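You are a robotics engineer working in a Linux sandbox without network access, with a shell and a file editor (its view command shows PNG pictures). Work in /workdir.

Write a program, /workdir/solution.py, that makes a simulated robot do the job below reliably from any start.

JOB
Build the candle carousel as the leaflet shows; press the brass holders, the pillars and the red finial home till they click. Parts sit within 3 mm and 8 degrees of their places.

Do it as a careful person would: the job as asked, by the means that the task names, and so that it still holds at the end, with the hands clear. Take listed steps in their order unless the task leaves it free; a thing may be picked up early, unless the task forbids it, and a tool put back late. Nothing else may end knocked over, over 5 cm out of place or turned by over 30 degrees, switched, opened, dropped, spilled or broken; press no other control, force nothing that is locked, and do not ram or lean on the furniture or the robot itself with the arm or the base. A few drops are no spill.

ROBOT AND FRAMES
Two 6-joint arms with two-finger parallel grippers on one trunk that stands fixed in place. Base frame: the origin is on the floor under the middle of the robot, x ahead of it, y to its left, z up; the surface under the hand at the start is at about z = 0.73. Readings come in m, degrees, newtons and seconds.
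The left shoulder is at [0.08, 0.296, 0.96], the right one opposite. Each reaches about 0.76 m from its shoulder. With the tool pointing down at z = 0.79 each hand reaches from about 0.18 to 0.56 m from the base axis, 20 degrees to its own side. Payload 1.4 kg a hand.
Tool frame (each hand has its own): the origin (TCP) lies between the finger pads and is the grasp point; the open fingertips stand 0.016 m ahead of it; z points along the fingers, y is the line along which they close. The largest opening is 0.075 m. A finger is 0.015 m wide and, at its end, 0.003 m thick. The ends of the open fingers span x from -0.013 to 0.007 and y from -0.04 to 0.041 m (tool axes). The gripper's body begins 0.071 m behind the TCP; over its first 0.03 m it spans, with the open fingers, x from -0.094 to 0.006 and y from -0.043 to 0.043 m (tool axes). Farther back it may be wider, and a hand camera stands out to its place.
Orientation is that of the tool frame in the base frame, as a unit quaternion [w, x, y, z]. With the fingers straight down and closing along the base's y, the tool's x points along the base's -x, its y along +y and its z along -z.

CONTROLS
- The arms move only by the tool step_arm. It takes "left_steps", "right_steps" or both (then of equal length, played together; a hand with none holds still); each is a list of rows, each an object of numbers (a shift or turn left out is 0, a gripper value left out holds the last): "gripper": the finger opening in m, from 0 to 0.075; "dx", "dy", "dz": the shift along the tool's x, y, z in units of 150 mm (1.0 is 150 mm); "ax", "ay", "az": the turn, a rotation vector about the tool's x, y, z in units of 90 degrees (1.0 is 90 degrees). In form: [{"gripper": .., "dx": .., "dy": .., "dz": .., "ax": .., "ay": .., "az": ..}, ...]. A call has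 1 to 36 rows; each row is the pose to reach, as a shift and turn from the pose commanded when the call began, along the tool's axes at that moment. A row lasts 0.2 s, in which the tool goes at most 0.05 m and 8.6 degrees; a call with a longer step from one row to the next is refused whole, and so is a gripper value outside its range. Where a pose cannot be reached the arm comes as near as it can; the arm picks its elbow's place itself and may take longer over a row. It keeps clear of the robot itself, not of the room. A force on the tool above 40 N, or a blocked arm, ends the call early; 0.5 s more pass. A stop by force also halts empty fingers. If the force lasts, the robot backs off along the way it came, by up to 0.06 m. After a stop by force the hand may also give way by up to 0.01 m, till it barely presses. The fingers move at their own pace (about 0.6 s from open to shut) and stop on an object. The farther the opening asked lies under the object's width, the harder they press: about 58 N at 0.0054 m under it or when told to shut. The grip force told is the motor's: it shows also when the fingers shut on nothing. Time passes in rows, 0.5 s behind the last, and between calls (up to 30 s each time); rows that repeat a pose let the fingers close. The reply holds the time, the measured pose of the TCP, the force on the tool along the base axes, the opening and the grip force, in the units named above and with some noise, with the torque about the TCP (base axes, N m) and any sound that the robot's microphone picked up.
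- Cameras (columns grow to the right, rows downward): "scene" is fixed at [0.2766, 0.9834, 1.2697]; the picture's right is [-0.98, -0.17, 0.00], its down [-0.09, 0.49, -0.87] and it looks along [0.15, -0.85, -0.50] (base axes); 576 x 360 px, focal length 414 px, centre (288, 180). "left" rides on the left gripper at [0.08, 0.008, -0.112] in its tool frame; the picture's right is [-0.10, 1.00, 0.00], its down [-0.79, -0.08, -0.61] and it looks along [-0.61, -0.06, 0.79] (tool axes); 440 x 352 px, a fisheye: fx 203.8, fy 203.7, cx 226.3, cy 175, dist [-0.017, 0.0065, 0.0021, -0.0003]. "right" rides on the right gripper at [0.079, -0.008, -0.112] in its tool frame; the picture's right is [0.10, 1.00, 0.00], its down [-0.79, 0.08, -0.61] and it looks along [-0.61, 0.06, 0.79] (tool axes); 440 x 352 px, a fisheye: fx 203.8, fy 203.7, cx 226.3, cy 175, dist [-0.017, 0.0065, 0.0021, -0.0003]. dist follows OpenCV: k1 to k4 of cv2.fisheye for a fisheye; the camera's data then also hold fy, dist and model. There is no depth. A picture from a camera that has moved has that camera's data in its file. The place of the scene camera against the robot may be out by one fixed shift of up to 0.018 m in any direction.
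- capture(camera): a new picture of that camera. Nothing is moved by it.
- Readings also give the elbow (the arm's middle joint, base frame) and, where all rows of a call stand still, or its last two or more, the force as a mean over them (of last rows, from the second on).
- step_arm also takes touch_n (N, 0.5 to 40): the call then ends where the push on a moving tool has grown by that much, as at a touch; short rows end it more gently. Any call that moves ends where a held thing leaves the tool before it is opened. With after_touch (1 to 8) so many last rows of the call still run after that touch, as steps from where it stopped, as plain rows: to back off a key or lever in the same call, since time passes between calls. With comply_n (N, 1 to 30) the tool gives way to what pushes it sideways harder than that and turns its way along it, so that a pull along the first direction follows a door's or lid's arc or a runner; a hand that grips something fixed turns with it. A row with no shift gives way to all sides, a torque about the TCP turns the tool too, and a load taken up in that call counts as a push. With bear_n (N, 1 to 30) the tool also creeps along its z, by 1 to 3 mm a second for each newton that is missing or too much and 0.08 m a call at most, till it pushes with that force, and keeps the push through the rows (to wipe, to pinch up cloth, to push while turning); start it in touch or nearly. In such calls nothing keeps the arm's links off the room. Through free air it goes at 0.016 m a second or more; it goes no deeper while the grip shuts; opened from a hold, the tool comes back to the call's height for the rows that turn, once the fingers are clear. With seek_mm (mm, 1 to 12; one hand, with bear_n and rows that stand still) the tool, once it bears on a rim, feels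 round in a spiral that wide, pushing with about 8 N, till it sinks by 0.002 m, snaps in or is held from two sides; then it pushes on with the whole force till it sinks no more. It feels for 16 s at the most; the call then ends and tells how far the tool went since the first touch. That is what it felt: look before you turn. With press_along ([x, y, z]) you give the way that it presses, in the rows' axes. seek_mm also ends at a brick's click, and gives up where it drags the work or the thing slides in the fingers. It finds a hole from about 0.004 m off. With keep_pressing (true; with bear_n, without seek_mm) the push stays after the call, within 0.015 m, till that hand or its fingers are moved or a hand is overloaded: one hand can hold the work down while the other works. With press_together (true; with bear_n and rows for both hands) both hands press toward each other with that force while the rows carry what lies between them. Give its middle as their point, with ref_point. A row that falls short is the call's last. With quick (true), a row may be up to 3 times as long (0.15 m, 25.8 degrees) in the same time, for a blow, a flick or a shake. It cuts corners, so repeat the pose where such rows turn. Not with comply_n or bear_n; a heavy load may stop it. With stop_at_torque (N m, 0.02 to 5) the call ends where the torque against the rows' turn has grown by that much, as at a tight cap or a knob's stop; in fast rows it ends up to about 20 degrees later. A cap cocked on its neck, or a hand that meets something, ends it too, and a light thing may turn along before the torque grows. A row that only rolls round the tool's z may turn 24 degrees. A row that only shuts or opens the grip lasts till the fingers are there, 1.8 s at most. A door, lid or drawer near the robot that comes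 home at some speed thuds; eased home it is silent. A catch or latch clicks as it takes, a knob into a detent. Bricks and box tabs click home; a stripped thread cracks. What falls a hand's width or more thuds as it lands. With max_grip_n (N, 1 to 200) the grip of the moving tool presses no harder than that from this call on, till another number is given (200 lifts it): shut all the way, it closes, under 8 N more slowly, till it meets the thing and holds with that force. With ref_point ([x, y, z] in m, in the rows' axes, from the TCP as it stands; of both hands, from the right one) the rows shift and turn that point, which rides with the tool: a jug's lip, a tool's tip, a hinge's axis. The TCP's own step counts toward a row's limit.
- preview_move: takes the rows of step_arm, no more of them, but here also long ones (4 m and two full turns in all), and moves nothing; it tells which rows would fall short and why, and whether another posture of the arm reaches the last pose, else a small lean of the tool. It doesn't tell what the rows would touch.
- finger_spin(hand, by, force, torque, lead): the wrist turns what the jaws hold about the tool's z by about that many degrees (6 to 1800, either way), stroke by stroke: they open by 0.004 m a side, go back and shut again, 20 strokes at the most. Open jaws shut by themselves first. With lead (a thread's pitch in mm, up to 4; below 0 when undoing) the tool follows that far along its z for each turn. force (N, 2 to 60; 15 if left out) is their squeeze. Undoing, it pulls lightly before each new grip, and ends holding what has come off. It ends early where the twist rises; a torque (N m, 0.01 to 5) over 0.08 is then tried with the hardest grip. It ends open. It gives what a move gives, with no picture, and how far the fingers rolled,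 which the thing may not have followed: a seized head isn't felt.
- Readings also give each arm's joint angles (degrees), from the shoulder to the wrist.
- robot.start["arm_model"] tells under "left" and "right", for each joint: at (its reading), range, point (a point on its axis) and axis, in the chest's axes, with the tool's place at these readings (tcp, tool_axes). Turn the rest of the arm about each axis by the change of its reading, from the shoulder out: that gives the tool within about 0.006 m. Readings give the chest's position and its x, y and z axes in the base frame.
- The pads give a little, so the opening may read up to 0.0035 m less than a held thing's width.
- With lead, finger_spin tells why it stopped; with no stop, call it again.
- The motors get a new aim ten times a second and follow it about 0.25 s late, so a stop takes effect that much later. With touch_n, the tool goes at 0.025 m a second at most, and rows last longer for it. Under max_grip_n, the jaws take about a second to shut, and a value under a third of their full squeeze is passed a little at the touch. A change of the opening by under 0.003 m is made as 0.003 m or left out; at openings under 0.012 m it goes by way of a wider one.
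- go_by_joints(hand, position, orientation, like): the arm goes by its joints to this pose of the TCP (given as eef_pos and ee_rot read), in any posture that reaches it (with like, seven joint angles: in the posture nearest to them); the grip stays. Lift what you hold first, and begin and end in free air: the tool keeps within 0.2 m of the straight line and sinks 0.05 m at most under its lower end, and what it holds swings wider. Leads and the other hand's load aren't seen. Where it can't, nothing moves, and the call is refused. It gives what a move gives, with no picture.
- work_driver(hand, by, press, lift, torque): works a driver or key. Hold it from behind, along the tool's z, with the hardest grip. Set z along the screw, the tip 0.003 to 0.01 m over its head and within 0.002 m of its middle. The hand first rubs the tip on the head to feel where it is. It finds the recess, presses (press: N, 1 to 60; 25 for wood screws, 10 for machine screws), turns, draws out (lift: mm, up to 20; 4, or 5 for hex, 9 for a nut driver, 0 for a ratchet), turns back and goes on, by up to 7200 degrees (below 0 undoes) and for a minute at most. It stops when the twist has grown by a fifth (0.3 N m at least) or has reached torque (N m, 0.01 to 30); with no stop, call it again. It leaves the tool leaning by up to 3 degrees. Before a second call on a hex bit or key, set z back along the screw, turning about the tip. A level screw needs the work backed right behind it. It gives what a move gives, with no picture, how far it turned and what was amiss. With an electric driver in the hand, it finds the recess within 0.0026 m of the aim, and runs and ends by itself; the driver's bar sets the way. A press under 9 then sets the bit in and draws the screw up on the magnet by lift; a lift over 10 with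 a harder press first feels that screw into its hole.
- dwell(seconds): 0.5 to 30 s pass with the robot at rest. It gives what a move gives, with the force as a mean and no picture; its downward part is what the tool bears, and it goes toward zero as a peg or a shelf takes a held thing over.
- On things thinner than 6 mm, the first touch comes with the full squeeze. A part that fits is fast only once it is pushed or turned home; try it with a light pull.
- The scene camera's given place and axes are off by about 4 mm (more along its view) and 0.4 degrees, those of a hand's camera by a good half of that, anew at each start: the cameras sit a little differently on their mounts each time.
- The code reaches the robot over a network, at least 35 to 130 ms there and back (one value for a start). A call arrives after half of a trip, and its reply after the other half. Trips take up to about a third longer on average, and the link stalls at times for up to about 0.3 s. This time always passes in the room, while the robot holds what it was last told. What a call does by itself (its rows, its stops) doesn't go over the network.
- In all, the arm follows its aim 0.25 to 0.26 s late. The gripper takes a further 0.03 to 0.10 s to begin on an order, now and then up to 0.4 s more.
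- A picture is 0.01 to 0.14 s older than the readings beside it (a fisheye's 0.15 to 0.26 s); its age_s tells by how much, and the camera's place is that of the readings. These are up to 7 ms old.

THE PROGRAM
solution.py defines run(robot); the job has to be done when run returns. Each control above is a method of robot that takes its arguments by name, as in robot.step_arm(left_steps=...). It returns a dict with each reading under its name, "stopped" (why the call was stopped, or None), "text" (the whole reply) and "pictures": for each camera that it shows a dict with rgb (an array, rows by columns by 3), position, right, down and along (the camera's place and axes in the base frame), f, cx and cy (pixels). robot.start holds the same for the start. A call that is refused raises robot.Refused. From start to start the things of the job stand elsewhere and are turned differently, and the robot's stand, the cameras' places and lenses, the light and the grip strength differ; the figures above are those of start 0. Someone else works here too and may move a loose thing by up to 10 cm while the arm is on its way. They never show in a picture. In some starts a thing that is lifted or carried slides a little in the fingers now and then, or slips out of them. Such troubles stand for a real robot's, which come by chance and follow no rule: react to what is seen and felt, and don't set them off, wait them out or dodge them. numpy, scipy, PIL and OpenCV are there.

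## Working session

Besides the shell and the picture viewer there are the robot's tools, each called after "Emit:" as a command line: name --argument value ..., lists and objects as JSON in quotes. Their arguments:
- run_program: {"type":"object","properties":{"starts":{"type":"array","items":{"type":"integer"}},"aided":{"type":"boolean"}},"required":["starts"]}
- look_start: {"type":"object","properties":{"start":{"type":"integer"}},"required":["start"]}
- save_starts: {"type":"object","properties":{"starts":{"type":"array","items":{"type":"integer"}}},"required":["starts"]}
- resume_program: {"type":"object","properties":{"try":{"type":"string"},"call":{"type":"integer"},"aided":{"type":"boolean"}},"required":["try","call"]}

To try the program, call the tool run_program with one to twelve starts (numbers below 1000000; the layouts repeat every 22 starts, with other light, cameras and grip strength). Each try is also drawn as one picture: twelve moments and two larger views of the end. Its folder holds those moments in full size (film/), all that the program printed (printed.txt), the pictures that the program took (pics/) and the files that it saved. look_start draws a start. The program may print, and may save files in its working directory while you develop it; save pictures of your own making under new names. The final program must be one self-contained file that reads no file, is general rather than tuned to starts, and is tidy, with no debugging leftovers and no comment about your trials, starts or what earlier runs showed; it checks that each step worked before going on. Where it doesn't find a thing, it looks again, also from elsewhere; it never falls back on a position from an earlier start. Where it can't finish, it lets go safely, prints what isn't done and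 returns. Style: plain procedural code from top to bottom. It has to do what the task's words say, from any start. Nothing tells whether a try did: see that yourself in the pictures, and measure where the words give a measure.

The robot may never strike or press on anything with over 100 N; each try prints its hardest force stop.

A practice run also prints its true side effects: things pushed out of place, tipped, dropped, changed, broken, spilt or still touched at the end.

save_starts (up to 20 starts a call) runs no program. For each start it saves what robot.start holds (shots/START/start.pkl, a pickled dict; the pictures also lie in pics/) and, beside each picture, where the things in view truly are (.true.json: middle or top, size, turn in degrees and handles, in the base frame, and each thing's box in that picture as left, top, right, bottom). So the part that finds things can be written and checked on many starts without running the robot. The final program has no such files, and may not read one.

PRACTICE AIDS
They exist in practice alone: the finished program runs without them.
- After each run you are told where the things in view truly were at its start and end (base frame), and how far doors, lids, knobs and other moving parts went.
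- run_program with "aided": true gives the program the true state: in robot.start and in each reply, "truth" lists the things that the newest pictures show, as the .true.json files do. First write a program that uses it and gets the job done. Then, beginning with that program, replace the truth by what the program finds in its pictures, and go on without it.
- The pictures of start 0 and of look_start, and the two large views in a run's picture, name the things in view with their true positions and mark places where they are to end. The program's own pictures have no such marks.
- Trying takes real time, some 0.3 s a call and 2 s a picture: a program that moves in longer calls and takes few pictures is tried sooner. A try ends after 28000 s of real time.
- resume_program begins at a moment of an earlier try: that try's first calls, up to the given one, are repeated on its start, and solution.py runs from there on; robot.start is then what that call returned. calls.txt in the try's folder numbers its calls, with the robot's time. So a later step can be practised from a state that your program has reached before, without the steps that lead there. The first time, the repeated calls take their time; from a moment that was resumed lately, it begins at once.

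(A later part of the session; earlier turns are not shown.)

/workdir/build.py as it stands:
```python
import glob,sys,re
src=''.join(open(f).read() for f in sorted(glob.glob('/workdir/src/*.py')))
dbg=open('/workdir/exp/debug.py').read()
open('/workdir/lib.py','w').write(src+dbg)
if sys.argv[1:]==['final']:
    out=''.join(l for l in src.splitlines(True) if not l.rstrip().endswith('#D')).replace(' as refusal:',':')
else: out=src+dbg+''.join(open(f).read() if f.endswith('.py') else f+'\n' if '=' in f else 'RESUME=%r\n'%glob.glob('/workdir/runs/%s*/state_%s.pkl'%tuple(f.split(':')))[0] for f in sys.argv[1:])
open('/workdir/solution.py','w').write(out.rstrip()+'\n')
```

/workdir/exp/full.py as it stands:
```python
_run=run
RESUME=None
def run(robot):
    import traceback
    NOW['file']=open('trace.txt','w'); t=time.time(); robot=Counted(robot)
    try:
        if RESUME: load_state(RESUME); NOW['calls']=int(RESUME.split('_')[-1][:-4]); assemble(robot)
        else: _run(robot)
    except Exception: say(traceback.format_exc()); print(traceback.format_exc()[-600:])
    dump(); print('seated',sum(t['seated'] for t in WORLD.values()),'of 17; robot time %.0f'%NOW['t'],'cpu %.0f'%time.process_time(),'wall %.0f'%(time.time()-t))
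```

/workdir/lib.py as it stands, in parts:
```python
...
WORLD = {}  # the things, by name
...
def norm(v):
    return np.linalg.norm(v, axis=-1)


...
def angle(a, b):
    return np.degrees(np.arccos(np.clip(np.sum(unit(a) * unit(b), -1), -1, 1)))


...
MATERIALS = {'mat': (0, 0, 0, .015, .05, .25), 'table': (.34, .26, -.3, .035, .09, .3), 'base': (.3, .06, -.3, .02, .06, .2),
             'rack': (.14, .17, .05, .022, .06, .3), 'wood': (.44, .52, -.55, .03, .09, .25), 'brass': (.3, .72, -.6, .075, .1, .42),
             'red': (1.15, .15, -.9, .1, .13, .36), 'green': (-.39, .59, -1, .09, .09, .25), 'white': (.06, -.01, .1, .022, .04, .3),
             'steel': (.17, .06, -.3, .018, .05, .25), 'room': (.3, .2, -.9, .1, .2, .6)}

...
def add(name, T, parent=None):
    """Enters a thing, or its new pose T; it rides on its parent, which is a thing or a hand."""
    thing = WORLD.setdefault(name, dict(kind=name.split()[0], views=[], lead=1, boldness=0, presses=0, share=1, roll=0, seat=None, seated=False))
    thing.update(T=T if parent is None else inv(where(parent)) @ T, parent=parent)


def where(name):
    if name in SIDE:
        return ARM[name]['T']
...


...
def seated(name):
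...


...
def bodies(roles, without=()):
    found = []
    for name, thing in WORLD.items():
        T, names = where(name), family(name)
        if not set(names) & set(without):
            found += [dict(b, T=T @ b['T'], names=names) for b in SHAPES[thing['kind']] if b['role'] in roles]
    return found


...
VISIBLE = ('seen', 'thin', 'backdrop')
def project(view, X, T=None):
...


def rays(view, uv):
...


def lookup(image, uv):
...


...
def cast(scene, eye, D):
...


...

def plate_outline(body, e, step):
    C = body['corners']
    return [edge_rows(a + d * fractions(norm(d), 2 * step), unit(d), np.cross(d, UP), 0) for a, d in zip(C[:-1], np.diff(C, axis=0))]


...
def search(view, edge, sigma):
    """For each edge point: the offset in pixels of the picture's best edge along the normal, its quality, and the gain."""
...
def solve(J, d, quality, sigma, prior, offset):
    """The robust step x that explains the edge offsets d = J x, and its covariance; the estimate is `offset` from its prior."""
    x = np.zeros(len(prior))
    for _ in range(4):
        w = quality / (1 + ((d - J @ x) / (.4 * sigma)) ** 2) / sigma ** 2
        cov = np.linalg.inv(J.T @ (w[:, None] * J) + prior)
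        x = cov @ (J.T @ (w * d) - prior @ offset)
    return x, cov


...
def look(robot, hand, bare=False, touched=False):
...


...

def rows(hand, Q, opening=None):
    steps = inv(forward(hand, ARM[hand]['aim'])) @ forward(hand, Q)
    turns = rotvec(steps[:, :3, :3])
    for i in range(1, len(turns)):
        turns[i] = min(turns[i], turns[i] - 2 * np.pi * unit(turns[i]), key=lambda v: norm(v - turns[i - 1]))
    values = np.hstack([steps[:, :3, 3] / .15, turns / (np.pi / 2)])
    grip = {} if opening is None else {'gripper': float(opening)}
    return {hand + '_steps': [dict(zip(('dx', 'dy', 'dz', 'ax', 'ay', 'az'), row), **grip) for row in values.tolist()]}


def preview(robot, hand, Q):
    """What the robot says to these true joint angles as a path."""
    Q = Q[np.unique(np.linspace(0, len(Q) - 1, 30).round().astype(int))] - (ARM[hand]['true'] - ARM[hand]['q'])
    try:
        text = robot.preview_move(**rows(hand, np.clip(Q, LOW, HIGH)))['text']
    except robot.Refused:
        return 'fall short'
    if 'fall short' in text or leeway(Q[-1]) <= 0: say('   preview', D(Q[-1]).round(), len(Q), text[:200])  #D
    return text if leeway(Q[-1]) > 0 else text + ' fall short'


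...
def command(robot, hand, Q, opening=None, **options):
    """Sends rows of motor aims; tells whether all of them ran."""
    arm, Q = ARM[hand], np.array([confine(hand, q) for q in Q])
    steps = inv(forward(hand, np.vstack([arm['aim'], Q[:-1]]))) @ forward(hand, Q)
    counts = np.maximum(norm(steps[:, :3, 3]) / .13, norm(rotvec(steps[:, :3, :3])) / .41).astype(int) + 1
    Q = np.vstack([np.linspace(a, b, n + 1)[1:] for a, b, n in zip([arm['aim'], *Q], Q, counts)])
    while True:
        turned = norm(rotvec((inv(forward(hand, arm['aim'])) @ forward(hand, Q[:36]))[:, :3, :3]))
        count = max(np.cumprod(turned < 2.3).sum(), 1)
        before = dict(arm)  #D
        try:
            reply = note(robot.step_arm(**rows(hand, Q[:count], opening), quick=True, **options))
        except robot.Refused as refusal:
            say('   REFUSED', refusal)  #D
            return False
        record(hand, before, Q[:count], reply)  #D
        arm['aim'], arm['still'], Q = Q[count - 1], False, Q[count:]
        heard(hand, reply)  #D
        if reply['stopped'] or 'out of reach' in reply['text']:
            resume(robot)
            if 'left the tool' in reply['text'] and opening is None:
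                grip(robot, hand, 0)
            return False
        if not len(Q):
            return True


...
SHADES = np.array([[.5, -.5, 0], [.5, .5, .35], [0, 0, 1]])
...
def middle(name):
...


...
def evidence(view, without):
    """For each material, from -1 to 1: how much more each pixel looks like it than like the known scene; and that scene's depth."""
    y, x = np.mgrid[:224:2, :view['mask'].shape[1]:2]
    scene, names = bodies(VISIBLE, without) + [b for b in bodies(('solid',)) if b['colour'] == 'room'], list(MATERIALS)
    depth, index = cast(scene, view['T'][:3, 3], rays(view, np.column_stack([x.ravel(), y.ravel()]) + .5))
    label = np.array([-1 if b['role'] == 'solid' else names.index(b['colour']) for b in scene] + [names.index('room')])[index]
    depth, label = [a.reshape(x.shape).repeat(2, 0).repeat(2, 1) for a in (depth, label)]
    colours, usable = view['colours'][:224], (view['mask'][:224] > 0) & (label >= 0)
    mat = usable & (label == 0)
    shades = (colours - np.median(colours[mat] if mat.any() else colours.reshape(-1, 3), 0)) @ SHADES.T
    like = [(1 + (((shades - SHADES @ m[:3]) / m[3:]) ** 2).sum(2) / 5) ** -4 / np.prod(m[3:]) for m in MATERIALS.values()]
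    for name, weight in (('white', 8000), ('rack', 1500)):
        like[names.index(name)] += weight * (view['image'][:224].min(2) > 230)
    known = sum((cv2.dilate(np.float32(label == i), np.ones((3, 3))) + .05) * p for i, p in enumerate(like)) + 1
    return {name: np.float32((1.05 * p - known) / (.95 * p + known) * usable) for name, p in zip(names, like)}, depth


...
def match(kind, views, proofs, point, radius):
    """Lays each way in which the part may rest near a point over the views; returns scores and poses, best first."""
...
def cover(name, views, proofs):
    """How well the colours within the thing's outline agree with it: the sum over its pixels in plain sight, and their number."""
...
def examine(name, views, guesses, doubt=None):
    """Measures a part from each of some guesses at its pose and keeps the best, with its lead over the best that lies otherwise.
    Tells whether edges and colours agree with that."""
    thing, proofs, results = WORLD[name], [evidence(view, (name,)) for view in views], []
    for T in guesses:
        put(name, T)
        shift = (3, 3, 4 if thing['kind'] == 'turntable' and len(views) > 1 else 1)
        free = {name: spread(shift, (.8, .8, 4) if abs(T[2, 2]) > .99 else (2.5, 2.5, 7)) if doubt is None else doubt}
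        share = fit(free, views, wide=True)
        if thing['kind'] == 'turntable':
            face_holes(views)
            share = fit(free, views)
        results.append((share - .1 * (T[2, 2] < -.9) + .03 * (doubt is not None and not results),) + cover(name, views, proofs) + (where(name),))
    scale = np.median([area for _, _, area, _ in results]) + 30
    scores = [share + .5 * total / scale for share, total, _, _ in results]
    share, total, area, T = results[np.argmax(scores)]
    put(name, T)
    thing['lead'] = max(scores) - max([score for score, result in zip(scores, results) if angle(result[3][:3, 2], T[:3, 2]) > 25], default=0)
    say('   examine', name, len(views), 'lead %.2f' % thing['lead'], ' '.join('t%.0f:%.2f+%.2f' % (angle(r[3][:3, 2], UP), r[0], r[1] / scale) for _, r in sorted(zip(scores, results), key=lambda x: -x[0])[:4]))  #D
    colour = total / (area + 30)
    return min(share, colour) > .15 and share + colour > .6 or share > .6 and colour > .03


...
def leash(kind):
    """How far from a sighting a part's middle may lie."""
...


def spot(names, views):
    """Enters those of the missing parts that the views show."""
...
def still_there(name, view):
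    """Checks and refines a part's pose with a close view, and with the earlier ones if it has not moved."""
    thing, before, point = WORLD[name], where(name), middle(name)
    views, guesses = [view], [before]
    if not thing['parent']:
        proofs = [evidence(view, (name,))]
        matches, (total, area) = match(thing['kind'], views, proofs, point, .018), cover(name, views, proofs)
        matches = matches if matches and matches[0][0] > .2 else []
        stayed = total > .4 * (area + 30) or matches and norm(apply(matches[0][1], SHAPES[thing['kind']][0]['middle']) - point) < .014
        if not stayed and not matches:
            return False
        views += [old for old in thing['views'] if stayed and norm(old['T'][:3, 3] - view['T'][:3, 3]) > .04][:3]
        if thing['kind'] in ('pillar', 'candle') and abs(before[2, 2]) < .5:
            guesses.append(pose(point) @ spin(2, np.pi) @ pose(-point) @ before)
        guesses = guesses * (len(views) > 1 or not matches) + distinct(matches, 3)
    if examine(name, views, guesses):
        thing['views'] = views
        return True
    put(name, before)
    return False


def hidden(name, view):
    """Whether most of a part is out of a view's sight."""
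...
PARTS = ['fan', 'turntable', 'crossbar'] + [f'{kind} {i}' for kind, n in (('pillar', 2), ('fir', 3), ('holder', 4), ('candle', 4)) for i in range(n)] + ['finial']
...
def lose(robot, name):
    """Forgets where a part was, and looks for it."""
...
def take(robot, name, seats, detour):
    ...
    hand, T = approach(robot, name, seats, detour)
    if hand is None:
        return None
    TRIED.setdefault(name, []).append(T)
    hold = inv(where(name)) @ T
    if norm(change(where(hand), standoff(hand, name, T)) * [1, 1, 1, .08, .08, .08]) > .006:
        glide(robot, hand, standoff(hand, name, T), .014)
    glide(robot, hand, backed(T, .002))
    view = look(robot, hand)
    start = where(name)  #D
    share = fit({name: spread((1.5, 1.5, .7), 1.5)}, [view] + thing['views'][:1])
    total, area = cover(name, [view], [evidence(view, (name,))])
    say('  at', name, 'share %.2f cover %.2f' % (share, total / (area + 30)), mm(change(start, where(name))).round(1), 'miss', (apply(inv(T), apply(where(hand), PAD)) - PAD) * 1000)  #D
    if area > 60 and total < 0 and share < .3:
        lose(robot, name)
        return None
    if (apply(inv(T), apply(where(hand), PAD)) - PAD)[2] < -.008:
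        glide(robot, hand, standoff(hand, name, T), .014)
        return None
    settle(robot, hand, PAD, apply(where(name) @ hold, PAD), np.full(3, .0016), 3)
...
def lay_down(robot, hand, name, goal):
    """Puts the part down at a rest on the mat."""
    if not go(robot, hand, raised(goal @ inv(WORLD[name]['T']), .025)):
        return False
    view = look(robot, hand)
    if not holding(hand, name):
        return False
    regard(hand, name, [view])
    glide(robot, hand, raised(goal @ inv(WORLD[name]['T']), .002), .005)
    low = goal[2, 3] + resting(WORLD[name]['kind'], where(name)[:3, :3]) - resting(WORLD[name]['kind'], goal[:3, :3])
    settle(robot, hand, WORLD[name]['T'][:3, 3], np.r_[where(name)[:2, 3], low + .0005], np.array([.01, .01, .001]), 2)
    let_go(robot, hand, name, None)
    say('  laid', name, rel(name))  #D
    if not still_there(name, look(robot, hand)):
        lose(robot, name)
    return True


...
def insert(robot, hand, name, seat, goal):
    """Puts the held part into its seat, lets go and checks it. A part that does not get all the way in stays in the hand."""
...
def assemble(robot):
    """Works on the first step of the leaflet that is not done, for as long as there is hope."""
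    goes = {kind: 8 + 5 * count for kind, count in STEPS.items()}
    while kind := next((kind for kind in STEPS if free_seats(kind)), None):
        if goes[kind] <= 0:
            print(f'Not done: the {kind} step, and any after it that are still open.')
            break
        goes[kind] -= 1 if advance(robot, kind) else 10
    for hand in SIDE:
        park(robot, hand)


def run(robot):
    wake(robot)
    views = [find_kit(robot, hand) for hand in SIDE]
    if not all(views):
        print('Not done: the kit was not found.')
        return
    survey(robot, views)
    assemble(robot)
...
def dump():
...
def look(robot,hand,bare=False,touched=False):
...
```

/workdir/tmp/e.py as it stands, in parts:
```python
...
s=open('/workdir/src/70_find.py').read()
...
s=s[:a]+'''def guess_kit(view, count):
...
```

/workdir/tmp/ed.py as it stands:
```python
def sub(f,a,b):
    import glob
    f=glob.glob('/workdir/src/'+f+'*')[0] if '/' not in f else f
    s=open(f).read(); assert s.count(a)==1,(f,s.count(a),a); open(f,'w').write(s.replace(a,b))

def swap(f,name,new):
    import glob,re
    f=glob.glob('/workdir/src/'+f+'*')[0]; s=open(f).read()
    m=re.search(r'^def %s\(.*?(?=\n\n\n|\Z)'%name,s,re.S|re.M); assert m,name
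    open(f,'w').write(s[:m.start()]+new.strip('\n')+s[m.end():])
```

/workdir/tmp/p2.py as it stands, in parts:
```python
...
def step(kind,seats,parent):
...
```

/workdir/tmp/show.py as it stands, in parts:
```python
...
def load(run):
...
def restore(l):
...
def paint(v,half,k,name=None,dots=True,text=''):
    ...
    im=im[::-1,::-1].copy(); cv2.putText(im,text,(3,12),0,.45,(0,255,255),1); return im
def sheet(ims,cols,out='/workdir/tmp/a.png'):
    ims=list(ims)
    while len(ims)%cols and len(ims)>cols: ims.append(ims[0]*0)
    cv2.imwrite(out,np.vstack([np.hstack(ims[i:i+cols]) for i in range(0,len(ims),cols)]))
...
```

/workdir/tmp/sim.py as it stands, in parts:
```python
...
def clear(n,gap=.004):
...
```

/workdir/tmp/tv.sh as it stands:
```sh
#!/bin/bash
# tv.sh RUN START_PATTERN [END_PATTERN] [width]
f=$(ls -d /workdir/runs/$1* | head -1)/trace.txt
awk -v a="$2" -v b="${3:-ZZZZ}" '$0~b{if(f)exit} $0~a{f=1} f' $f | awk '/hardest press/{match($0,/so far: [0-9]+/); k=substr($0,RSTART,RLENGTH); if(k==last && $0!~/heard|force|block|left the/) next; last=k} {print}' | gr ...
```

```bash
cd /workdir && tmp/tv.sh 031_start94 "held crossbar opening 23.3" "FAN" 140 | head -44; cat > tmp/s1.py <<'E'
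import sys; sys.path.insert(0,'/workdir/tmp')
from show import *
ims=[]
for a in sys.argv[1:]:
    r,i,name=a.split(':'); name=name.replace('_',' '); L=load(r); v=restore(L[int(i)]); pr=[evidence(v,(name,))]
    print(a,cover(name,[v],pr),[round(m[0],2) for m in match(WORLD[name]['kind'],[v],pr,middle(name),.018)[:3]],hidden(name,v))
    ims.append(paint(v,0,1.3,None,True,a)); print(examine(name,[v],[where(name)]))
sheet(ims,2)
E
python tmp/s1.py 031_start94:80:turntable 031_start101:212:fan 031_start102:63:holder_3 031_start95:19:holder_0
```

```text
1510/196 held crossbar opening 23.3 share 0.84 moved [-3.5 -1.1 -6.8 11.5 -4.5 -2.8] lean 11/0 at [ -0. -70. 6.]
1510/196 carry crossbar cost inf to seat
1510/196 put away crossbar True
1529/197 examine crossbar 1 lead 1.21 t13:0.85+0.74 t12:0.82+0.78 t14:0.81+0.74 t11:0.74+0.77
1540/197 laid crossbar [-141. -46. 28.] t15 h123
1540/198 examine crossbar 1 lead 1.28 t0:0.84+0.87
1540/198 CROSSBAR crossbar [ 0 0 135] cost 4.7
1540/198 plan crossbar [-139. -47. -0.] t0 h-47 cost 4.7 left lean 16/-0 at [ 0. 28. 11.]
1564/199 examine crossbar 2 lead 1.29 t0:0.86+0.88 t0:0.86+0.88
1570/200 at crossbar share 0.86 cover 0.78 [ 0. -0.3 0.1 0.1 -0.1 0. ] miss [-3.77 -1. -1.78]
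1579/200 !! left stopped in row 8 (left hand): the held thing left the tool; the commanded pose is now the measured one ['stopped in row 8 (
1582/201 held crossbar opening 0.0 share 0.84 moved [-0. -0. -0. -0. 0. -0.] lean 16/-0 at [-0. 27. 12.]
1582/201 put away crossbar False
1582/201 LOST crossbar [-137. -50. 22.] t0 h-78
1593/203 examine crossbar 2 lead -0.41 t0:0.05+-0.92
1622/207 examine crossbar 3 lead -0.42 t0:0.05+-0.94
1655/211 examine crossbar 3 lead 0.75 t1:0.69+0.14
1655/211 CROSSBAR crossbar [ 0 0 135] cost 4.3
1655/211 plan crossbar [-139. -48. 0.] t1 h43 cost 4.3 left lean 16/-0 at [ 0. 28. 11.]
1677/212 examine crossbar 4 lead 0.99 t0:0.75+0.48 t1:0.75+0.48
1684/213 at crossbar share 0.86 cover 0.79 [ 0.3 -0.3 -0.3 0.3 -0.6 0.1] miss [-3.35 0.17 -3.1 ]
1691/214 examine crossbar 1 lead 1.22 t0:0.88+0.68 t0:0.85+0.69 t0:0.85+0.68 t0:0.84+0.68
1691/214 held crossbar opening 22.9 share 0.85 moved [-0.7 -0.1 -0.4 -0.1 -0.3 0.3] lean 16/-1 at [ 0. 28. 11.]
1691/214 carry crossbar cost 3.0 to seat
1710/216 examine crossbar 2 lead 1.12 t4:0.84+0.57 t3:0.80+0.59 t4:0.81+0.57 t3:0.81+0.57
1710/216 measure 0.81 off [ 2.9 -0.1 84.2] tilt [-3.5 0.4] F [-4. 1. -2.] TT [-0.1 -0.1] yaw 0.1 open 22.9
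1718/218 measure 0.72 off [-1.1 -1.5 60.5] tilt [-2.3 0.1] F [ 3. -0. 0.] TT [ 0. -0.1] yaw 0.0 open 22.9
1722/218 aimed [-0.3 -0.2] from 2.2
1727/218 pushed 2 N reads [-1.9 0.7 45.2] F [-2. 1. -1.]
1728/220 measure 0.65 off [-1.5 0.6 47. ] tilt [-1.4 -1.3] F [-1. -0. -1.] TT [-0.1 0.1] yaw -0.9 open 22.9
1735/222 measure 0.71 off [ 0.4 0.7 21. ] tilt [-2.5 -0.1] F [ 4. -1. 1.] TT [0.1 0.1] yaw -0.0 open 22.9
1739/222 aimed [-0.2 0.2] from 2.0
1744/222 pushed 3 N reads [-0.1 0.7 7.2] F [ 1. -0. 2.]
1746/224 measure 0.70 off [0.1 0.2 8.8] tilt [-1.4 -0.3] F [ 0. 0. -2.] TT [0.1 0.1] yaw -0.5 open 22.9
1752/224 pushed 3 N reads [ 0.2 0.6 -1.3] F [ 1. -1. 10.]
1753/226 measure 0.70 off [0.2 0.2 0.8] tilt [-1.3 -0. ] F [-0. -0. -1.] TT [-0.1 0.1] yaw -0.3 open 22.9
1760/228 SEATED? crossbar click False share 0.73 off [-0.1 0.3 0.6] tilt [-0.2 0.2]
031_start94:80:turntable (np.float32(418.15527), np.int64(4848)) [np.float64(0.15), np.float64(0.12), np.float64(0.1)] False
   examine turntable 1 lead 0.57 t0:0.52+0.09
False
031_start101:212:fan (np.float32(2124.629), np.int64(13296)) [np.float64(0.11), np.float64(0.01), np.float64(-0.01)] False
   examine fan 1 lead 0.57 t0:0.49+0.17
True
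031_start102:63:holder_3 (np.float32(-32.912853), np.int64(50)) [np.float64(-0.02), np.float64(-0.03), np.float64(-0.03)] True
   examine holder 3 1 lead 0.53 t43:0.69+-0.32
False
031_start95:19:holder_0 (np.float32(-779.40295), np.int64(780)) [np.float64(-0.6), np.float64(-0.63), np.float64(-0.63)] False
   examine holder 0 1 lead -0.48 t1:0.00+-0.96
False
```

View /workdir/tmp/a.png

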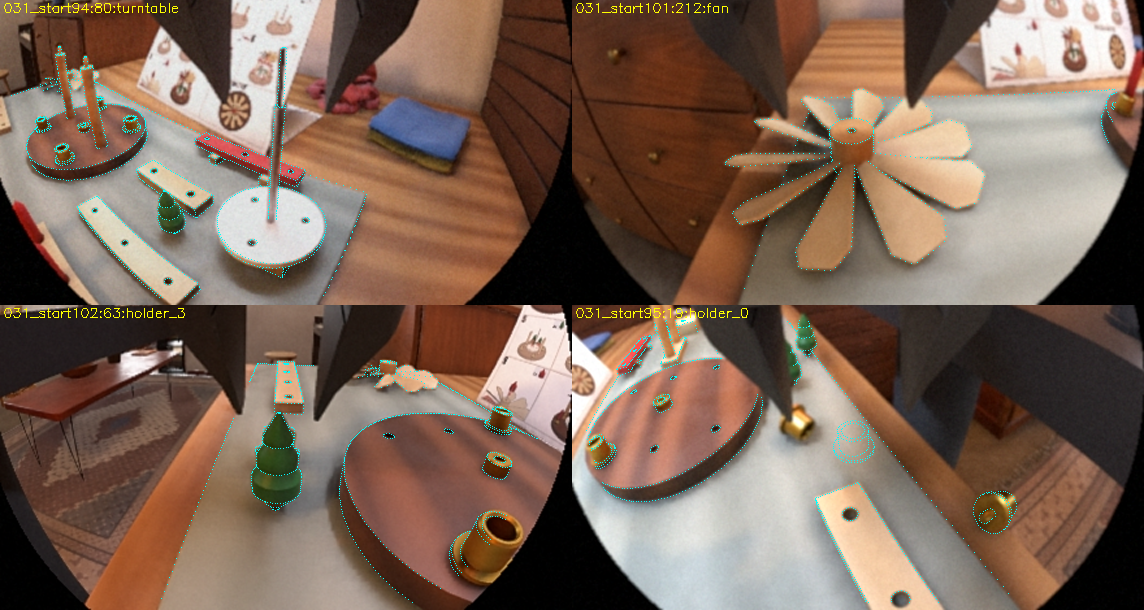

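```bash
cd /workdir && cat > tmp/s2.py <<'E'
import sys; sys.path.insert(0,'/workdir/tmp')
from show import *
L=load('031_start94'); v=restore(L[211]); T=where('crossbar'); ims=[]
for i in (201,202,204,205,208,209):
    v=restore(L[i]); add('crossbar',T); pr=[evidence(v,('crossbar',))]
    u=project(v,middle('crossbar')[None]); c=lookup(v['colours'],u)[0]
    print(i,cover('crossbar',[v],pr),u,lookup(v['image'],u),c)
    ims.append(paint(v,70,2,'crossbar',False,str(i)))
sheet(ims,3)
E
python tmp/s2.py
```

```text
201 (np.float32(-340.11307), np.int64(1232)) [[250.12 102.49]] [[132.12  57.25  69.19]] [ 0.71 -0.16  4.6 ]
202 (np.float32(666.97534), np.int64(976)) [[184.66 109.43]] [[150.49  55.85  62.61]] [ 0.91 -0.11  4.54]
204 (np.float32(0.0), np.int64(0)) [[31.13  9.1 ]] [[0.79 0.   0.  ]] [0.04 0.   2.32]
205 (np.float32(39.466644), np.int64(1308)) [[254.73  92.33]] [[83.03 34.34 43.06]] [ 0.7  -0.16  4.24]
208 (np.float32(437.08694), np.int64(559)) [[ 54.66 107.24]] [[226.86  66.95  67.04]] [ 1.15 -0.    4.69]
209 (np.float32(790.3457), np.int64(952)) [[310.77 110.09]] [[134.5   36.18  36.87]] [ 1.15 -0.01  4.23]
```

View /workdir/tmp/a.png

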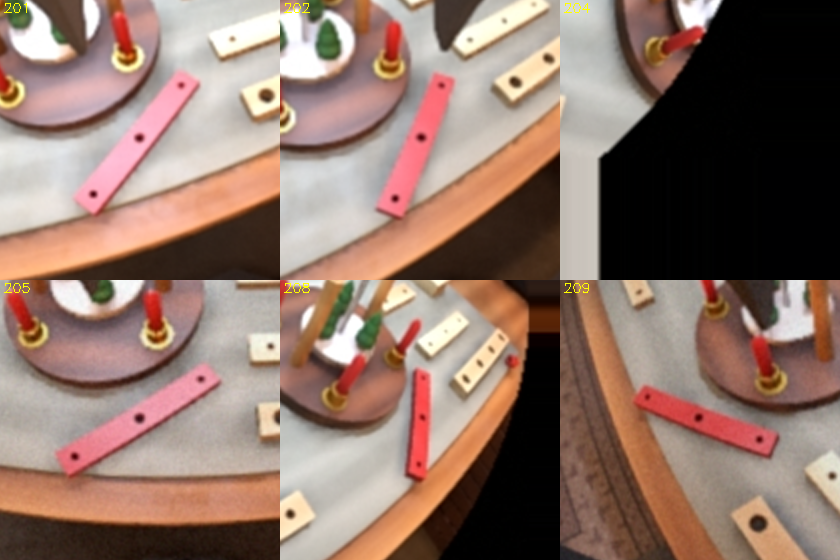

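```bash
cd /workdir && cat > tmp/s3.py <<'E'
import sys,glob; sys.path.insert(0,'/workdir/tmp')
from show import *
# colour samples of known parts against the mat, from logged views
rng=np.random.default_rng(0); S={}
for r in sys.argv[1:]:
    L=load(r)
    for i in list(range(2,6))+list(rng.choice(len(L),22,replace=False)):
        if i<6:
            v=restore(L[i]); WORLD.clear(); WORLD.update(pickle.loads(pickle.dumps(L[6]['world'])))
        else: v=restore(L[i])
        if v.get('fit',0)<.35: continue
        y,x=np.mgrid[:224:2,:440:2]; sc=bodies(VISIBLE); d,idx=cast(sc,v['T'][:3,3],rays(v,np.column_stack([x.ravel(),y.ravel()]))); idx=idx.reshape(x.shape); ok=v['mask'][y,x]>0; C=v['colours'][y,x]
        if ((idx==0)&ok).sum()<200: continue
        m=np.median(C[(idx==0)&ok],0)
        for j,b in enumerate(sc):
            k=(WORLD[b['names'][0]]['kind'],b['colour'])
            if k[0] in('kit','base'): continue
            sel=cv2.erode(np.uint8((idx==j)&ok),np.ones((3,3)))>0
            if sel.sum()>15: S.setdefault(k,[]).append(np.r_[np.median(C[sel],0)-m,np.median(v['image'][y,x][sel].max(1)),int(r[9:])])
    del L
pickle.dump(S,open('tmp/colours.pkl','wb'))
E
python tmp/s3.py $(ls runs | grep "^031\|^030_start\(71\|85\|87\|69\)") && cat > tmp/s4.py <<'E'
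import sys; sys.path.insert(0,'/workdir/tmp')
from show import *
S=pickle.load(open('tmp/colours.pkl','rb'))
for k,a in S.items():
    a=np.array(a); m=MATERIALS[k[1]]; s=a[:,:3]@SHADES.T; z=(s-SHADES@m[:3])/m[3:]
    print(k,len(a),'model',SHADES@m[:3],m[3:]); print('   shades pct 2,10,50,90,98',*np.percentile(s,[2,10,50,90,98],axis=0).T.round(2),' |z|>3.5: %.2f'%(norm(z)>3.5).mean())
a=np.array(S[('crossbar','red')]); s=a[:,:3]@SHADES.T; o=np.argsort(s[:,0])[:40:3]; print(np.column_stack([a[o],s[o]]))
E
python tmp/s4.py
```

```text
('pillar', 'wood') 502 model [-0.04  0.29 -0.55] (0.03, 0.09, 0.25)
   shades pct 2,10,50,90,98 [-0.09 -0.07 -0.03  0.01  0.02] [0.04 0.12 0.23 0.41 0.45] [-0.99 -0.84 -0.58 -0.4  -0.22]  |z|>3.5: 0.03
('turntable', 'white') 258 model [0.03 0.06 0.1 ] (0.022, 0.04, 0.3)
   shades pct 2,10,50,90,98 [-0.01  0.01  0.03  0.05  0.08] [-0.1   0.03  0.08  0.13  0.18] [-0.54 -0.02  0.33  0.46  0.57]  |z|>3.5: 0.06
('fir', 'green') 520 model [-0.49 -0.25 -1.  ] (0.09, 0.09, 0.25)
   shades pct 2,10,50,90,98 [-0.62 -0.57 -0.46 -0.34 -0.25] [-0.44 -0.39 -0.3  -0.18 -0.13] [-1.5  -1.21 -0.94 -0.77 -0.62]  |z|>3.5: 0.03
('crossbar', 'red') 235 model [ 0.5   0.33 -0.9 ] (0.1, 0.13, 0.36)
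   shades pct 2,10,50,90,98 [0.37 0.42 0.47 0.54 0.56] [0.04 0.12 0.25 0.32 0.37] [-1.21 -1.06 -0.56 -0.27 -0.21]  |z|>3.5: 0.00
('fan', 'rack') 496 model [-0.01  0.17  0.05] (0.022, 0.06, 0.3)
   shades pct 2,10,50,90,98 [-0.05 -0.03 -0.01  0.01  0.02] [-0.02  0.12  0.19  0.24  0.27] [-0.36  0.01  0.19  0.33  0.43]  |z|>3.5: 0.01
('holder', 'brass') 764 model [-0.21  0.3  -0.6 ] (0.075, 0.1, 0.42)
   shades pct 2,10,50,90,98 [-0.36 -0.3  -0.25 -0.18 -0.01] [0.06 0.24 0.34 0.43 0.5 ] [-1.38 -1.23 -0.99 -0.55 -0.02]  |z|>3.5: 0.03
('fan', 'wood') 86 model [-0.04  0.29 -0.55] (0.03, 0.09, 0.25)
   shades pct 2,10,50,90,98 [-0.07 -0.05 -0.02 -0.    0.01] [-0.    0.12  0.27  0.34  0.4 ] [-0.89 -0.71 -0.51 -0.04  0.2 ]  |z|>3.5: 0.09
('turntable', 'steel') 89 model [ 0.06  0.01 -0.3 ] (0.018, 0.05, 0.25)
   shades pct 2,10,50,90,98 [0.02 0.04 0.05 0.07 0.09] [-0.15 -0.09 -0.05 -0.    0.05] [-0.84 -0.58 -0.35 -0.11  0.17]  |z|>3.5: 0.06
('candle', 'red') 327 model [ 0.5   0.33 -0.9 ] (0.1, 0.13, 0.36)
   shades pct 2,10,50,90,98 [0.48 0.53 0.59 0.64 0.66] [0.1  0.2  0.31 0.46 0.52] [-1.51 -1.27 -1.03 -0.86 -0.64]  |z|>3.5: 0.00
('finial', 'red') 34 model [ 0.5   0.33 -0.9 ] (0.1, 0.13, 0.36)
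   shades pct 2,10,50,90,98 [0.38 0.42 0.49 0.53 0.55] [-0.04  0.04  0.17  0.37  0.41] [-1.57 -1.4  -0.85 -0.59 -0.47]  |z|>3.5: 0.03
('fir', 'wood') 23 model [-0.04  0.29 -0.55] (0.03, 0.09, 0.25)
   shades pct 2,10,50,90,98 [-0.08 -0.06 -0.02  0.03  0.09] [-0.21 -0.11  0.11  0.27  0.28] [-1.64 -1.55 -0.93 -0.43 -0.27]  |z|>3.5: 0.39
[[  0.52  -0.15  -0.04 202.    85.     0.33   0.17  -0.04]
 [  0.9    0.16  -1.15 116.   106.     0.37   0.12  -1.15]
 [  0.67  -0.08  -0.49 101.    94.     0.38   0.12  -0.49]
 [  0.88   0.1   -1.22  81.5   85.     0.39   0.07  -1.22]
 [  0.75  -0.05  -1.14  86.   106.     0.4   -0.05  -1.14]
 [  0.78  -0.03  -1.    93.   109.     0.41   0.02  -1.  ]
 [  0.82   0.    -0.66 139.    93.     0.41   0.18  -0.66]
 [  0.83   0.01  -0.49 209.5   69.     0.41   0.25  -0.49]
 [  0.88   0.04  -1.03 121.    98.     0.42   0.1   -1.03]
 [  0.75  -0.09  -0.26 241.    69.     0.42   0.24  -0.26]
 [  1.     0.15  -1.04 147.5   85.     0.43   0.21  -1.04]
 [  0.78  -0.08  -0.67 109.5   87.     0.43   0.12  -0.67]
 [  0.88   0.01  -0.98  82.5   93.     0.43   0.1   -0.98]
 [  0.79  -0.08  -0.19 219.5   94.     0.43   0.29  -0.19]]
```

```bash
cd /workdir && python - <<'E'
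import sys; sys.path.insert(0,'tmp')
from ed import *
sub('20',"""'steel': (.17, .06, -.3, .018, .05, .25), 'room': (.3, .2, -.9, .1, .2, .6)}""","""'steel': (.17, .06, -.3, .018, .05, .25), 'room': (.3, .2, -.9, .1, .2, .6), 'red glare': (.48, -.13, -.05, .07, .09, .25)}""")
sub('72',"""    known = sum((cv2""","""    like[names.index('red')] += like.pop()
    known = sum((cv2""")
sub('72',"""        if not stayed and not matches:
            return False
""","")
sub('72',"or share > .6 and colour > .03","or share > (.45 if leash(thing['kind']) > .02 else .6) and colour > .03")
sub('85',"""    if not still_there(name, look(robot, hand)):
        lose(robot, name)
""","""    view = look(robot, hand)
    if not still_there(name, view) and not hidden(name, view):
        lose(robot, name)
""")
E
python build.py exp/full.py; python tmp/s2.py; python - <<'E'
import glob,re
for f in sorted(glob.glob('/workdir/runs/029_*/trace.txt')+glob.glob('/workdir/runs/03*/trace.txt')):
    L=open(f).read().splitlines()
    for i,l in enumerate(L):
        m=re.search(r'examine (fan|turntable|pillar|crossbar).*? (\d) lead [\d.-]+ t(\d+):([\d.-]+)\+([\d.-]+)',l)
        if m and .36<float(m.group(4))<.6 and float(m.group(5))<.25 and 'held' not in L[i+1] and 'measure' not in L[i+1]: print(f[14:26],re.sub(' +',' ',l)[:70],'|',re.sub(' +',' ',L[i+1])[:60])
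E
```

```text
201 (np.float32(1129.9094), np.int64(1232)) [[250.12 102.49]] [[132.12  57.25  69.19]] [ 0.71 -0.16  4.6 ]
202 (np.float32(936.72107), np.int64(976)) [[184.66 109.43]] [[150.49  55.85  62.61]] [ 0.91 -0.11  4.54]
204 (np.float32(0.0), np.int64(0)) [[31.13  9.1 ]] [[0.79 0.   0.  ]] [0.04 0.   2.32]
205 (np.float32(1229.3201), np.int64(1308)) [[254.73  92.33]] [[83.03 34.34 43.06]] [ 0.7  -0.16  4.24]
208 (np.float32(516.6659), np.int64(559)) [[ 54.66 107.24]] [[226.86  66.95  67.04]] [ 1.15 -0.    4.69]
209 (np.float32(906.78015), np.int64(952)) [[310.77 110.09]] [[134.5   36.18  36.87]] [ 1.15 -0.01  4.23]
029_start54/ 1944/296 examine crossbar 1 lead 0.47 t5:0.39+0.15 | 1949/297 at crossbar share 0.21 cover -0.03 [-2.2 -0.1 0.2 -
030_start74/ 1460/198 examine fan 2 lead 0.52 t1:0.45+0.14 t1:0.42+0.14 t1:0.42+0.1 | 1460/198 examine fan 2 lead 0.32 t1:0.45+0.15 t2:0.43+0.14 t
030_start75/ 1694/231 examine crossbar 1 lead 0.68 t0:0.58+0.21 | 1699/232 at crossbar share 0.48 cover -0.41 [-0.1 -0. 0.2 0.
030_start75/ 1743/239 examine crossbar 2 lead 0.55 t1:0.50+0.10 t2:0.48+0.08 t3:0.4 | 1743/239 examine crossbar 2 lead 0.52 t2:0.54+-0.05 t2:0.50+
030_start77/  631/87 examine turntable 1 lead 0.18 t1:0.48+0.09 t40:0.33+0.03 t108: |  631/87 LOST turntable [ 86. -409. -13.] t1 h108
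030_start82/ 1693/233 examine crossbar 1 lead 0.61 t0:0.49+0.23 | 1700/234 look right fit 0.35 innov [-1.2 1. 0.7 0.2 -0.3 -0.
030_start82/ 2435/353 examine crossbar 2 lead 0.24 t53:0.43+-0.38 t53:0.38+-0.33 t5 | 2435/353 examine crossbar 2 lead 0.13 t71:0.54+-0.37 t64:0.5
030_start82/ 2598/373 examine crossbar 2 lead 0.52 t27:0.47+0.11 t26:0.44+0.14 t27: | 2598/373 examine crossbar 2 lead 0.03 t27:0.46+0.11 t45:0.42
030_start85/ 1840/237 examine fan 2 lead 0.49 t3:0.41+0.17 t3:0.38+0.18 t3:0.38+0.1 | 1840/237 examine fan 2 lead 0.37 t3:0.41+0.17 t2:0.37+0.17 t
030_start87/ 1512/192 examine crossbar 1 lead 0.55 t1:0.55+0.01 | 1512/192 LOST crossbar [ 171. -228. -13.] t0 h-30
030_start87/ 1663/208 examine crossbar 1 lead 0.55 t0:0.55+-0.00 | 1663/208 LOST crossbar [ 171. -229. -12.] t0 h-40
031_start94/  696/91 examine turntable 3 lead 0.38 t0:0.57+0.24 t12:0.35+0.20 t114: |  696/91 == call 394 turntable
031_start95/ 1825/246 examine fan 2 lead 0.58 t0:0.46+0.23 t0:0.43+0.23 t0:0.42+0.2 | 1825/246 examine fan 2 lead 0.58 t0:0.46+0.23 t0:0.43+0.23 t
```

```bash
cd /workdir && cat > tmp/s5.py <<'E'
import sys,glob; sys.path.insert(0,'/workdir/tmp')
from show import *
NOW['quiet']=True
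for r in sys.argv[1:]:
    f=open(f'/workdir/runs/{r}/log.pkl','rb'); L=[pickle.load(f) for _ in range(5)]
    views=[restore(l) for l in L[:4]]; spot([n for n in PARTS if n not in WORLD],views); out=[]
    W={n:(middle(n),where(n)) for n in WORLD}; restore(L[4])
    for n in PARTS:
        if n in WORLD:
            c=[(norm(m-middle(n)),angle(T[:3,2],where(n)[:3,2])) for k,(m,T) in W.items() if k.split()[0]==n.split()[0]]
            if not c or min(c)[0]>.004 or min(c)[1]>25: out.append((n,np.round(min(c),3) if c else None))
    print(r,len(W),len(WORLD),out,flush=True)
E
export OMP_NUM_THREADS=1 OPENBLAS_NUM_THREADS=1; python tmp/s5.py $(ls runs | grep "^031") > tmp/o1.txt & python tmp/s5.py $(ls runs | grep "^030") > tmp/o2.txt; wait; cat tmp/o1.txt tmp/o2.txt
```

```text
031_start101 19 19 [('holder 2', array([  0. , 138.4])), ('holder 3', array([ 0.  , 41.45])), ('finial', array([ 0.01, 90.11]))]
031_start102 19 18 []
031_start104 19 19 []
031_start106 19 19 []
031_start108 19 19 []
031_start109 19 19 [('holder 1', array([ 0.  , 65.06]))]
031_start89 19 19 []
031_start90 19 19 []
031_start93 19 19 [('holder 2', array([ 0.  , 41.75])), ('holder 3', array([  0.  , 136.29]))]
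031_start94 19 19 []
031_start95 19 19 []
031_start98 19 19 []
030_start66 19 19 []
030_start69 19 19 [('holder 2', array([ 0.  , 41.63]))]
030_start70 19 19 [('finial', array([ 0.01, 89.76]))]
030_start71 19 19 []
030_start74 19 19 []
030_start75 19 19 []
030_start77 19 19 [('finial', array([ 0.  , 33.29]))]
030_start78 19 19 []
030_start81 19 19 []
030_start82 19 19 []
030_start85 19 19 [('holder 0', array([ 0.  , 42.06])), ('holder 2', array([ 0.  , 62.89]))]
030_start87 19 19 []
```

```bash
cd /workdir && cat build.py; python build.py final; wc solution.py; grep -n "say\|#D\|NOW\|rekeep\|audit\|checkpoint\|heard(" solution.py; cat > tmp/lint.py <<'E'
import ast,sys,builtins
src=open('/workdir/solution.py').read(); tree=ast.parse(src)
top={}
for n in tree.body:
    if isinstance(n,ast.FunctionDef): top[n.name]=n
    elif isinstance(n,(ast.Assign,)):
        for t in n.targets:
            if isinstance(t,ast.Name): top[t.id]=n
    elif isinstance(n,(ast.Import,ast.ImportFrom)):
        for a in n.names: top[a.asname or a.name]=n
loads=[x.id for x in ast.walk(tree) if isinstance(x,ast.Name) and isinstance(x.ctx,ast.Load)]
print('unused top',[k for k in top if k not in loads])
for f in tree.body:
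    if isinstance(f,ast.FunctionDef):
        st={x.id for x in ast.walk(f) if isinstance(x,ast.Name) and isinstance(x.ctx,ast.Store)}|{a.arg for x in ast.walk(f) if isinstance(x,ast.arguments) for a in x.args+([x.kwarg] if x.kwarg else [])}|{x.name for x in ast.walk(f) if isinstance(x,(ast.ExceptHandler,ast.FunctionDef)) and x.name and x is not f}
        ld={x.id for x in ast.walk(f) if isinstance(x,ast.Name) and isinstance(x.ctx,ast.Load)}
        if st-ld-{'_'}: print(f.name,'unused',st-ld-{'_'})
        if ld-st-set(top)-set(dir(builtins)): print(f.name,'undefined',ld-st-set(top)-set(dir(builtins)))
        if st&set(top): print(f.name,'shadows',st&set(top))
print('long lines',sum(len(l)>160 for l in src.splitlines()),max(map(len,src.splitlines())))
E
python tmp/lint.py
```

```text
import glob,sys,re
src=''.join(open(f).read() for f in sorted(glob.glob('/workdir/src/*.py')))
dbg=open('/workdir/exp/debug.py').read()
open('/workdir/lib.py','w').write(src+dbg)
if sys.argv[1:]==['final']:
    out=''.join(l for l in src.splitlines(True) if not l.rstrip().endswith('#D')).replace(' as refusal:',':')
else: out=src+dbg+''.join(open(f).read() if f.endswith('.py') else f+'\n' if '=' in f else 'RESUME=%r\n'%glob.glob('/workdir/runs/%s*/state_%s.pkl'%tuple(f.split(':')))[0] for f in sys.argv[1:])
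open('/workdir/solution.py','w').write(out.rstrip()+'\n')
  2267  16153 116354 solution.py
4:Parts are found by colour and measured by their edges. Lengths are in metres unless a table says mm.
920:    """What the robot says to these true joint angles as a path."""
unused top ['run']
inverse shadows {'lower'}
lookup shadows {'flat'}
hit shadows {'flat', 'enter'}
block_outline shadows {'rows'}
lathe_outline shadows {'rows'}
plate_outline unused {'e'}
outline shadows {'rows'}
edges shadows {'rows'}
solve shadows {'offset'}
refine shadows {'rows', 'offset'}
gaps shadows {'middle'}
own_balls unused {'name'}
calibrate shadows {'rows'}
rows shadows {'grip'}
vantages shadows {'azimuth'}
guess_kit shadows {'plan'}
spot shadows {'missing'}
backed shadows {'distance'}
plan shadows {'take'}
standoff shadows {'distance'}
widest shadows {'distance'}
long lines 8 175
```

```bash
cd /workdir && python - <<'E'
import sys,re,glob; sys.path.insert(0,'tmp')
from ed import *
def local(f,func,old,new):
    f=glob.glob('/workdir/src/'+f+'*')[0]; s=open(f).read()
    m=re.search(r'^def %s\(.*?(?=\n\n\n|\Z)'%func,s,re.S|re.M); assert m,func
    parts=re.split(r'(""".*?""")',m.group(0),flags=re.S)
    body=''.join(p if p.startswith('"""') else re.sub(r"(?<![\w'.])%s(?![\w'(])"%old,new,p) for p in parts)
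    open(f,'w').write(s[:m.start()]+body+s[m.end():])
local('10','inverse','lower','fore')
local('30','lookup','flat','grid'); local('30','hit','flat','level'); local('30','hit','enter','entry')
local('30','solve','offset','away'); local('30','refine','offset','away'); sub('30','is `offset` from its prior','is `away` from its prior')
local('40','gaps','middle','centre'); local('50','rows','grip','fingers'); local('60','vantages','azimuth','heading')
local('70','guess_kit','plan','things'); local('72','spot','missing','wanted'); local('80','backed','distance','length'); local('80','plan','take','taking')
local('85','standoff','distance','length'); local('85','widest','distance','length')
sub('50','def rows(hand','def steps_for(hand'); sub('50','(**rows(hand, np.clip','(**steps_for(hand, np.clip'); sub('50','(**rows(hand, Q[:count]','(**steps_for(hand, Q[:count]')
sub('50','''def steps_for(hand, Q, opening=None):
''','''def steps_for(hand, Q, opening=None):
    """The rows of step_arm that lead through the motor aims Q."""
''')
sub('40','''    for name, thing in WORLD.items():
        if thing['parent'] == hand:''','''    for thing in WORLD.values():
        if thing['parent'] == hand:''')
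sub('30','def plate_outline(body, e, step):','def plate_outline(body, _, step):')
sub('90','''            print(f'Not done: the {kind} step, and any after it that are still open.')
''','''            print(f'Stuck at the {kind} step. Not in place:', ', '.join(name for name in PARTS if not seated(name)))
''')
sub('90',"print('Not done: the kit was not found.')","print('Nothing is done: the kit was not found.')")
E
python build.py final; python tmp/lint.py; awk 'length>160{print FILENAME": "FNR": "length}' src/*.py; diff <(cat tmp/src_031/*.py) <(cat src/*.py) | grep '^>' | cut -c1-170
```

```text
unused top ['run']
long lines 8 175
src/30_vision.py: 278: 170
src/50_arm.py: 106: 171
src/50_arm.py: 267: 169
src/72_seek.py: 103: 175
src/72_seek.py: 112: 161
src/72_seek.py: 162: 214
src/72_seek.py: 243: 162
src/80_plan.py: 29: 171
src/80_plan.py: 138: 166
src/85_handle.py: 143: 185
src/85_handle.py: 169: 173
src/85_handle.py: 247: 402
src/85_handle.py: 291: 202
src/85_handle.py: 406: 204
src/85_handle.py: 476: 164
>     upper, fore = .264, np.hypot(.06, .245)
>     c = (x * x + z * z - upper ** 2 - fore ** 2) / (2 * upper * fore)
>     q2 = np.arctan2(x, z) - np.arctan2(fore * np.sin(bend), upper + fore * np.cos(bend))
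>              'steel': (.17, .06, -.3, .018, .05, .25), 'room': (.3, .2, -.9, .1, .2, .6), 'red glare': (.48, -.13, -.05, .07, .09, .25)}
>     grid = uv.reshape(len(uv), -1, 2).astype(np.float32)
>     return cv2.remap(image, grid, None, cv2.INTER_LINEAR, borderMode=cv2.BORDER_REPLICATE).reshape(uv.shape[:-1] + image.shape[2:])
>             entry = np.minimum(t0, t1).max(1)
>             t[near] = np.where((entry < np.maximum(t0, t1).min(1)) & (entry > 0), entry, np.inf)
>         level = np.abs(dz) < 1e-6
>         k = dr / np.where(level, 1, dz)
>         s = np.where(level, (z0 - e[2]) / dw, (-B - np.sign(dz) * np.sqrt(B * B - A * C)) / A)
>         f = np.where(level, (np.hypot(e[0] + s * dx, e[1] + s * dy) - r0) / dr, (e[2] + s * dw - z0) / dz)
> def plate_outline(body, _, step):
> def solve(J, d, quality, sigma, prior, away):
>     """The robust step x that explains the edge offsets d = J x, and its covariance; the estimate is `away` from its prior."""
>         x = cov @ (J.T @ (w * d) - prior @ away)
>         away = [change(start[key] if key in cameras else now[key] @ inv(WORLD[key]['T']) @ start[key], now[key]) for key in free]
>         x, _ = solve(J, d, quality, sigma, prior, np.concatenate(away))
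>         centre = apply(body['T'], body['middle'])
>         top = centre[2] + (np.abs(body['T'][2, :3]) @ body['size'] / 2 if 'size' in body else body['reach'])
>         near = np.nonzero((squares - 2 * X @ centre + centre @ centre < (body['reach'] + radius + cap) ** 2) & (lowest < top))[0]
>     for thing in WORLD.values():
> def steps_for(hand, Q, opening=None):
>     """The rows of step_arm that lead through the motor aims Q."""
>     fingers = {} if opening is None else {'gripper': float(opening)}
>     return {hand + '_steps': [dict(zip(('dx', 'dy', 'dz', 'ax', 'ay', 'az'), row), **fingers) for row in values.tolist()]}
>         text = robot.preview_move(**steps_for(hand, np.clip(Q, LOW, HIGH)))['text']
>             reply = note(robot.step_arm(**steps_for(hand, Q[:count], opening), quick=True, **options))
>     heading, rise = bearing(hand, target) + RNG.uniform(-110, 110, n), RNG.uniform(8 if target[2] < MAT + .1 else -5, 60, n)
>     sight = (spin(2, np.radians(heading)) @ spin(1, np.radians(rise)))[:, :3, 0]
>     T = pointing(np.zeros(3), heading + RNG.uniform(-45, 45, n), 90 - rise - RNG.uniform(-5, 40, n))
>     things = [b for b in SHAPES['kit'] + SHAPES['base'] if b['role'] != 'solid']
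>     colours = np.array([MATERIALS[b['colour']][:3] for b in things] + [MATERIALS['table'][:3]]) * weights
>         model = np.float32(colours[cast(things, 20 * UP, unit(Y.reshape(-1, 3) - 20 * UP))[1]].reshape(Y.shape) * used[..., None])
>     like[names.index('red')] += like.pop()
>     return min(share, colour) > .15 and share + colour > .6 or share > (.45 if leash(thing['kind']) > .02 else .6) and colour > .03
>         wanted, proofs = [name for name in names if name.split()[0] == kind], [evidence(view, ()) for view in views]
>         for point in sightings(kind, views, proofs, len(wanted) + 3):
>             if wanted and all(norm(middle(other) - point) > .02 for other in WORLD if WORLD[other]['kind'] == kind):
>                 add(wanted[0], matches[0][1])
>                 if examine(wanted[0], near, distinct(matches, 2)):
>                     WORLD[wanted.pop(0)]['views'] = near
>                     del WORLD[wanted[0]]
> def backed(T, length):
>     return T @ pose((0, 0, -length))
>         taking = strain(hand, name, T, .04)
>             taking += 1.5 * np.exp(-(angle(T[..., :3, 1] * np.sign(T[..., :3, 1] @ tried[:3, 1])[..., None], tried[:3, 1]) + angle(T[..., :3, 2], tried[:3, 2])) / 25)
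>         ways = np.nonzero(np.isfinite(taking.min(1)))[0]
>             cost = taking[ways].min(1) + np.minimum(choose(hand, name, holds(kind)[ways], seats, detour)[0], TUMBLE)
>             options.append((cost.min(), hand, T[way, taking[way].argmin()]))
>     options = np.array([backed(T, length) for length in (.045, .055, .07, .085, .1)])
>     Q = inverse(hand, np.array([backed(T, length) for length in (0, .02, .045)]))
>     view = look(robot, hand)
>     if not still_there(name, view) and not hidden(name, view):
>             print(f'Stuck at the {kind} step. Not in place:', ', '.join(name for name in PARTS if not seated(name)))
>         print('Nothing is done: the kit was not found.')
```

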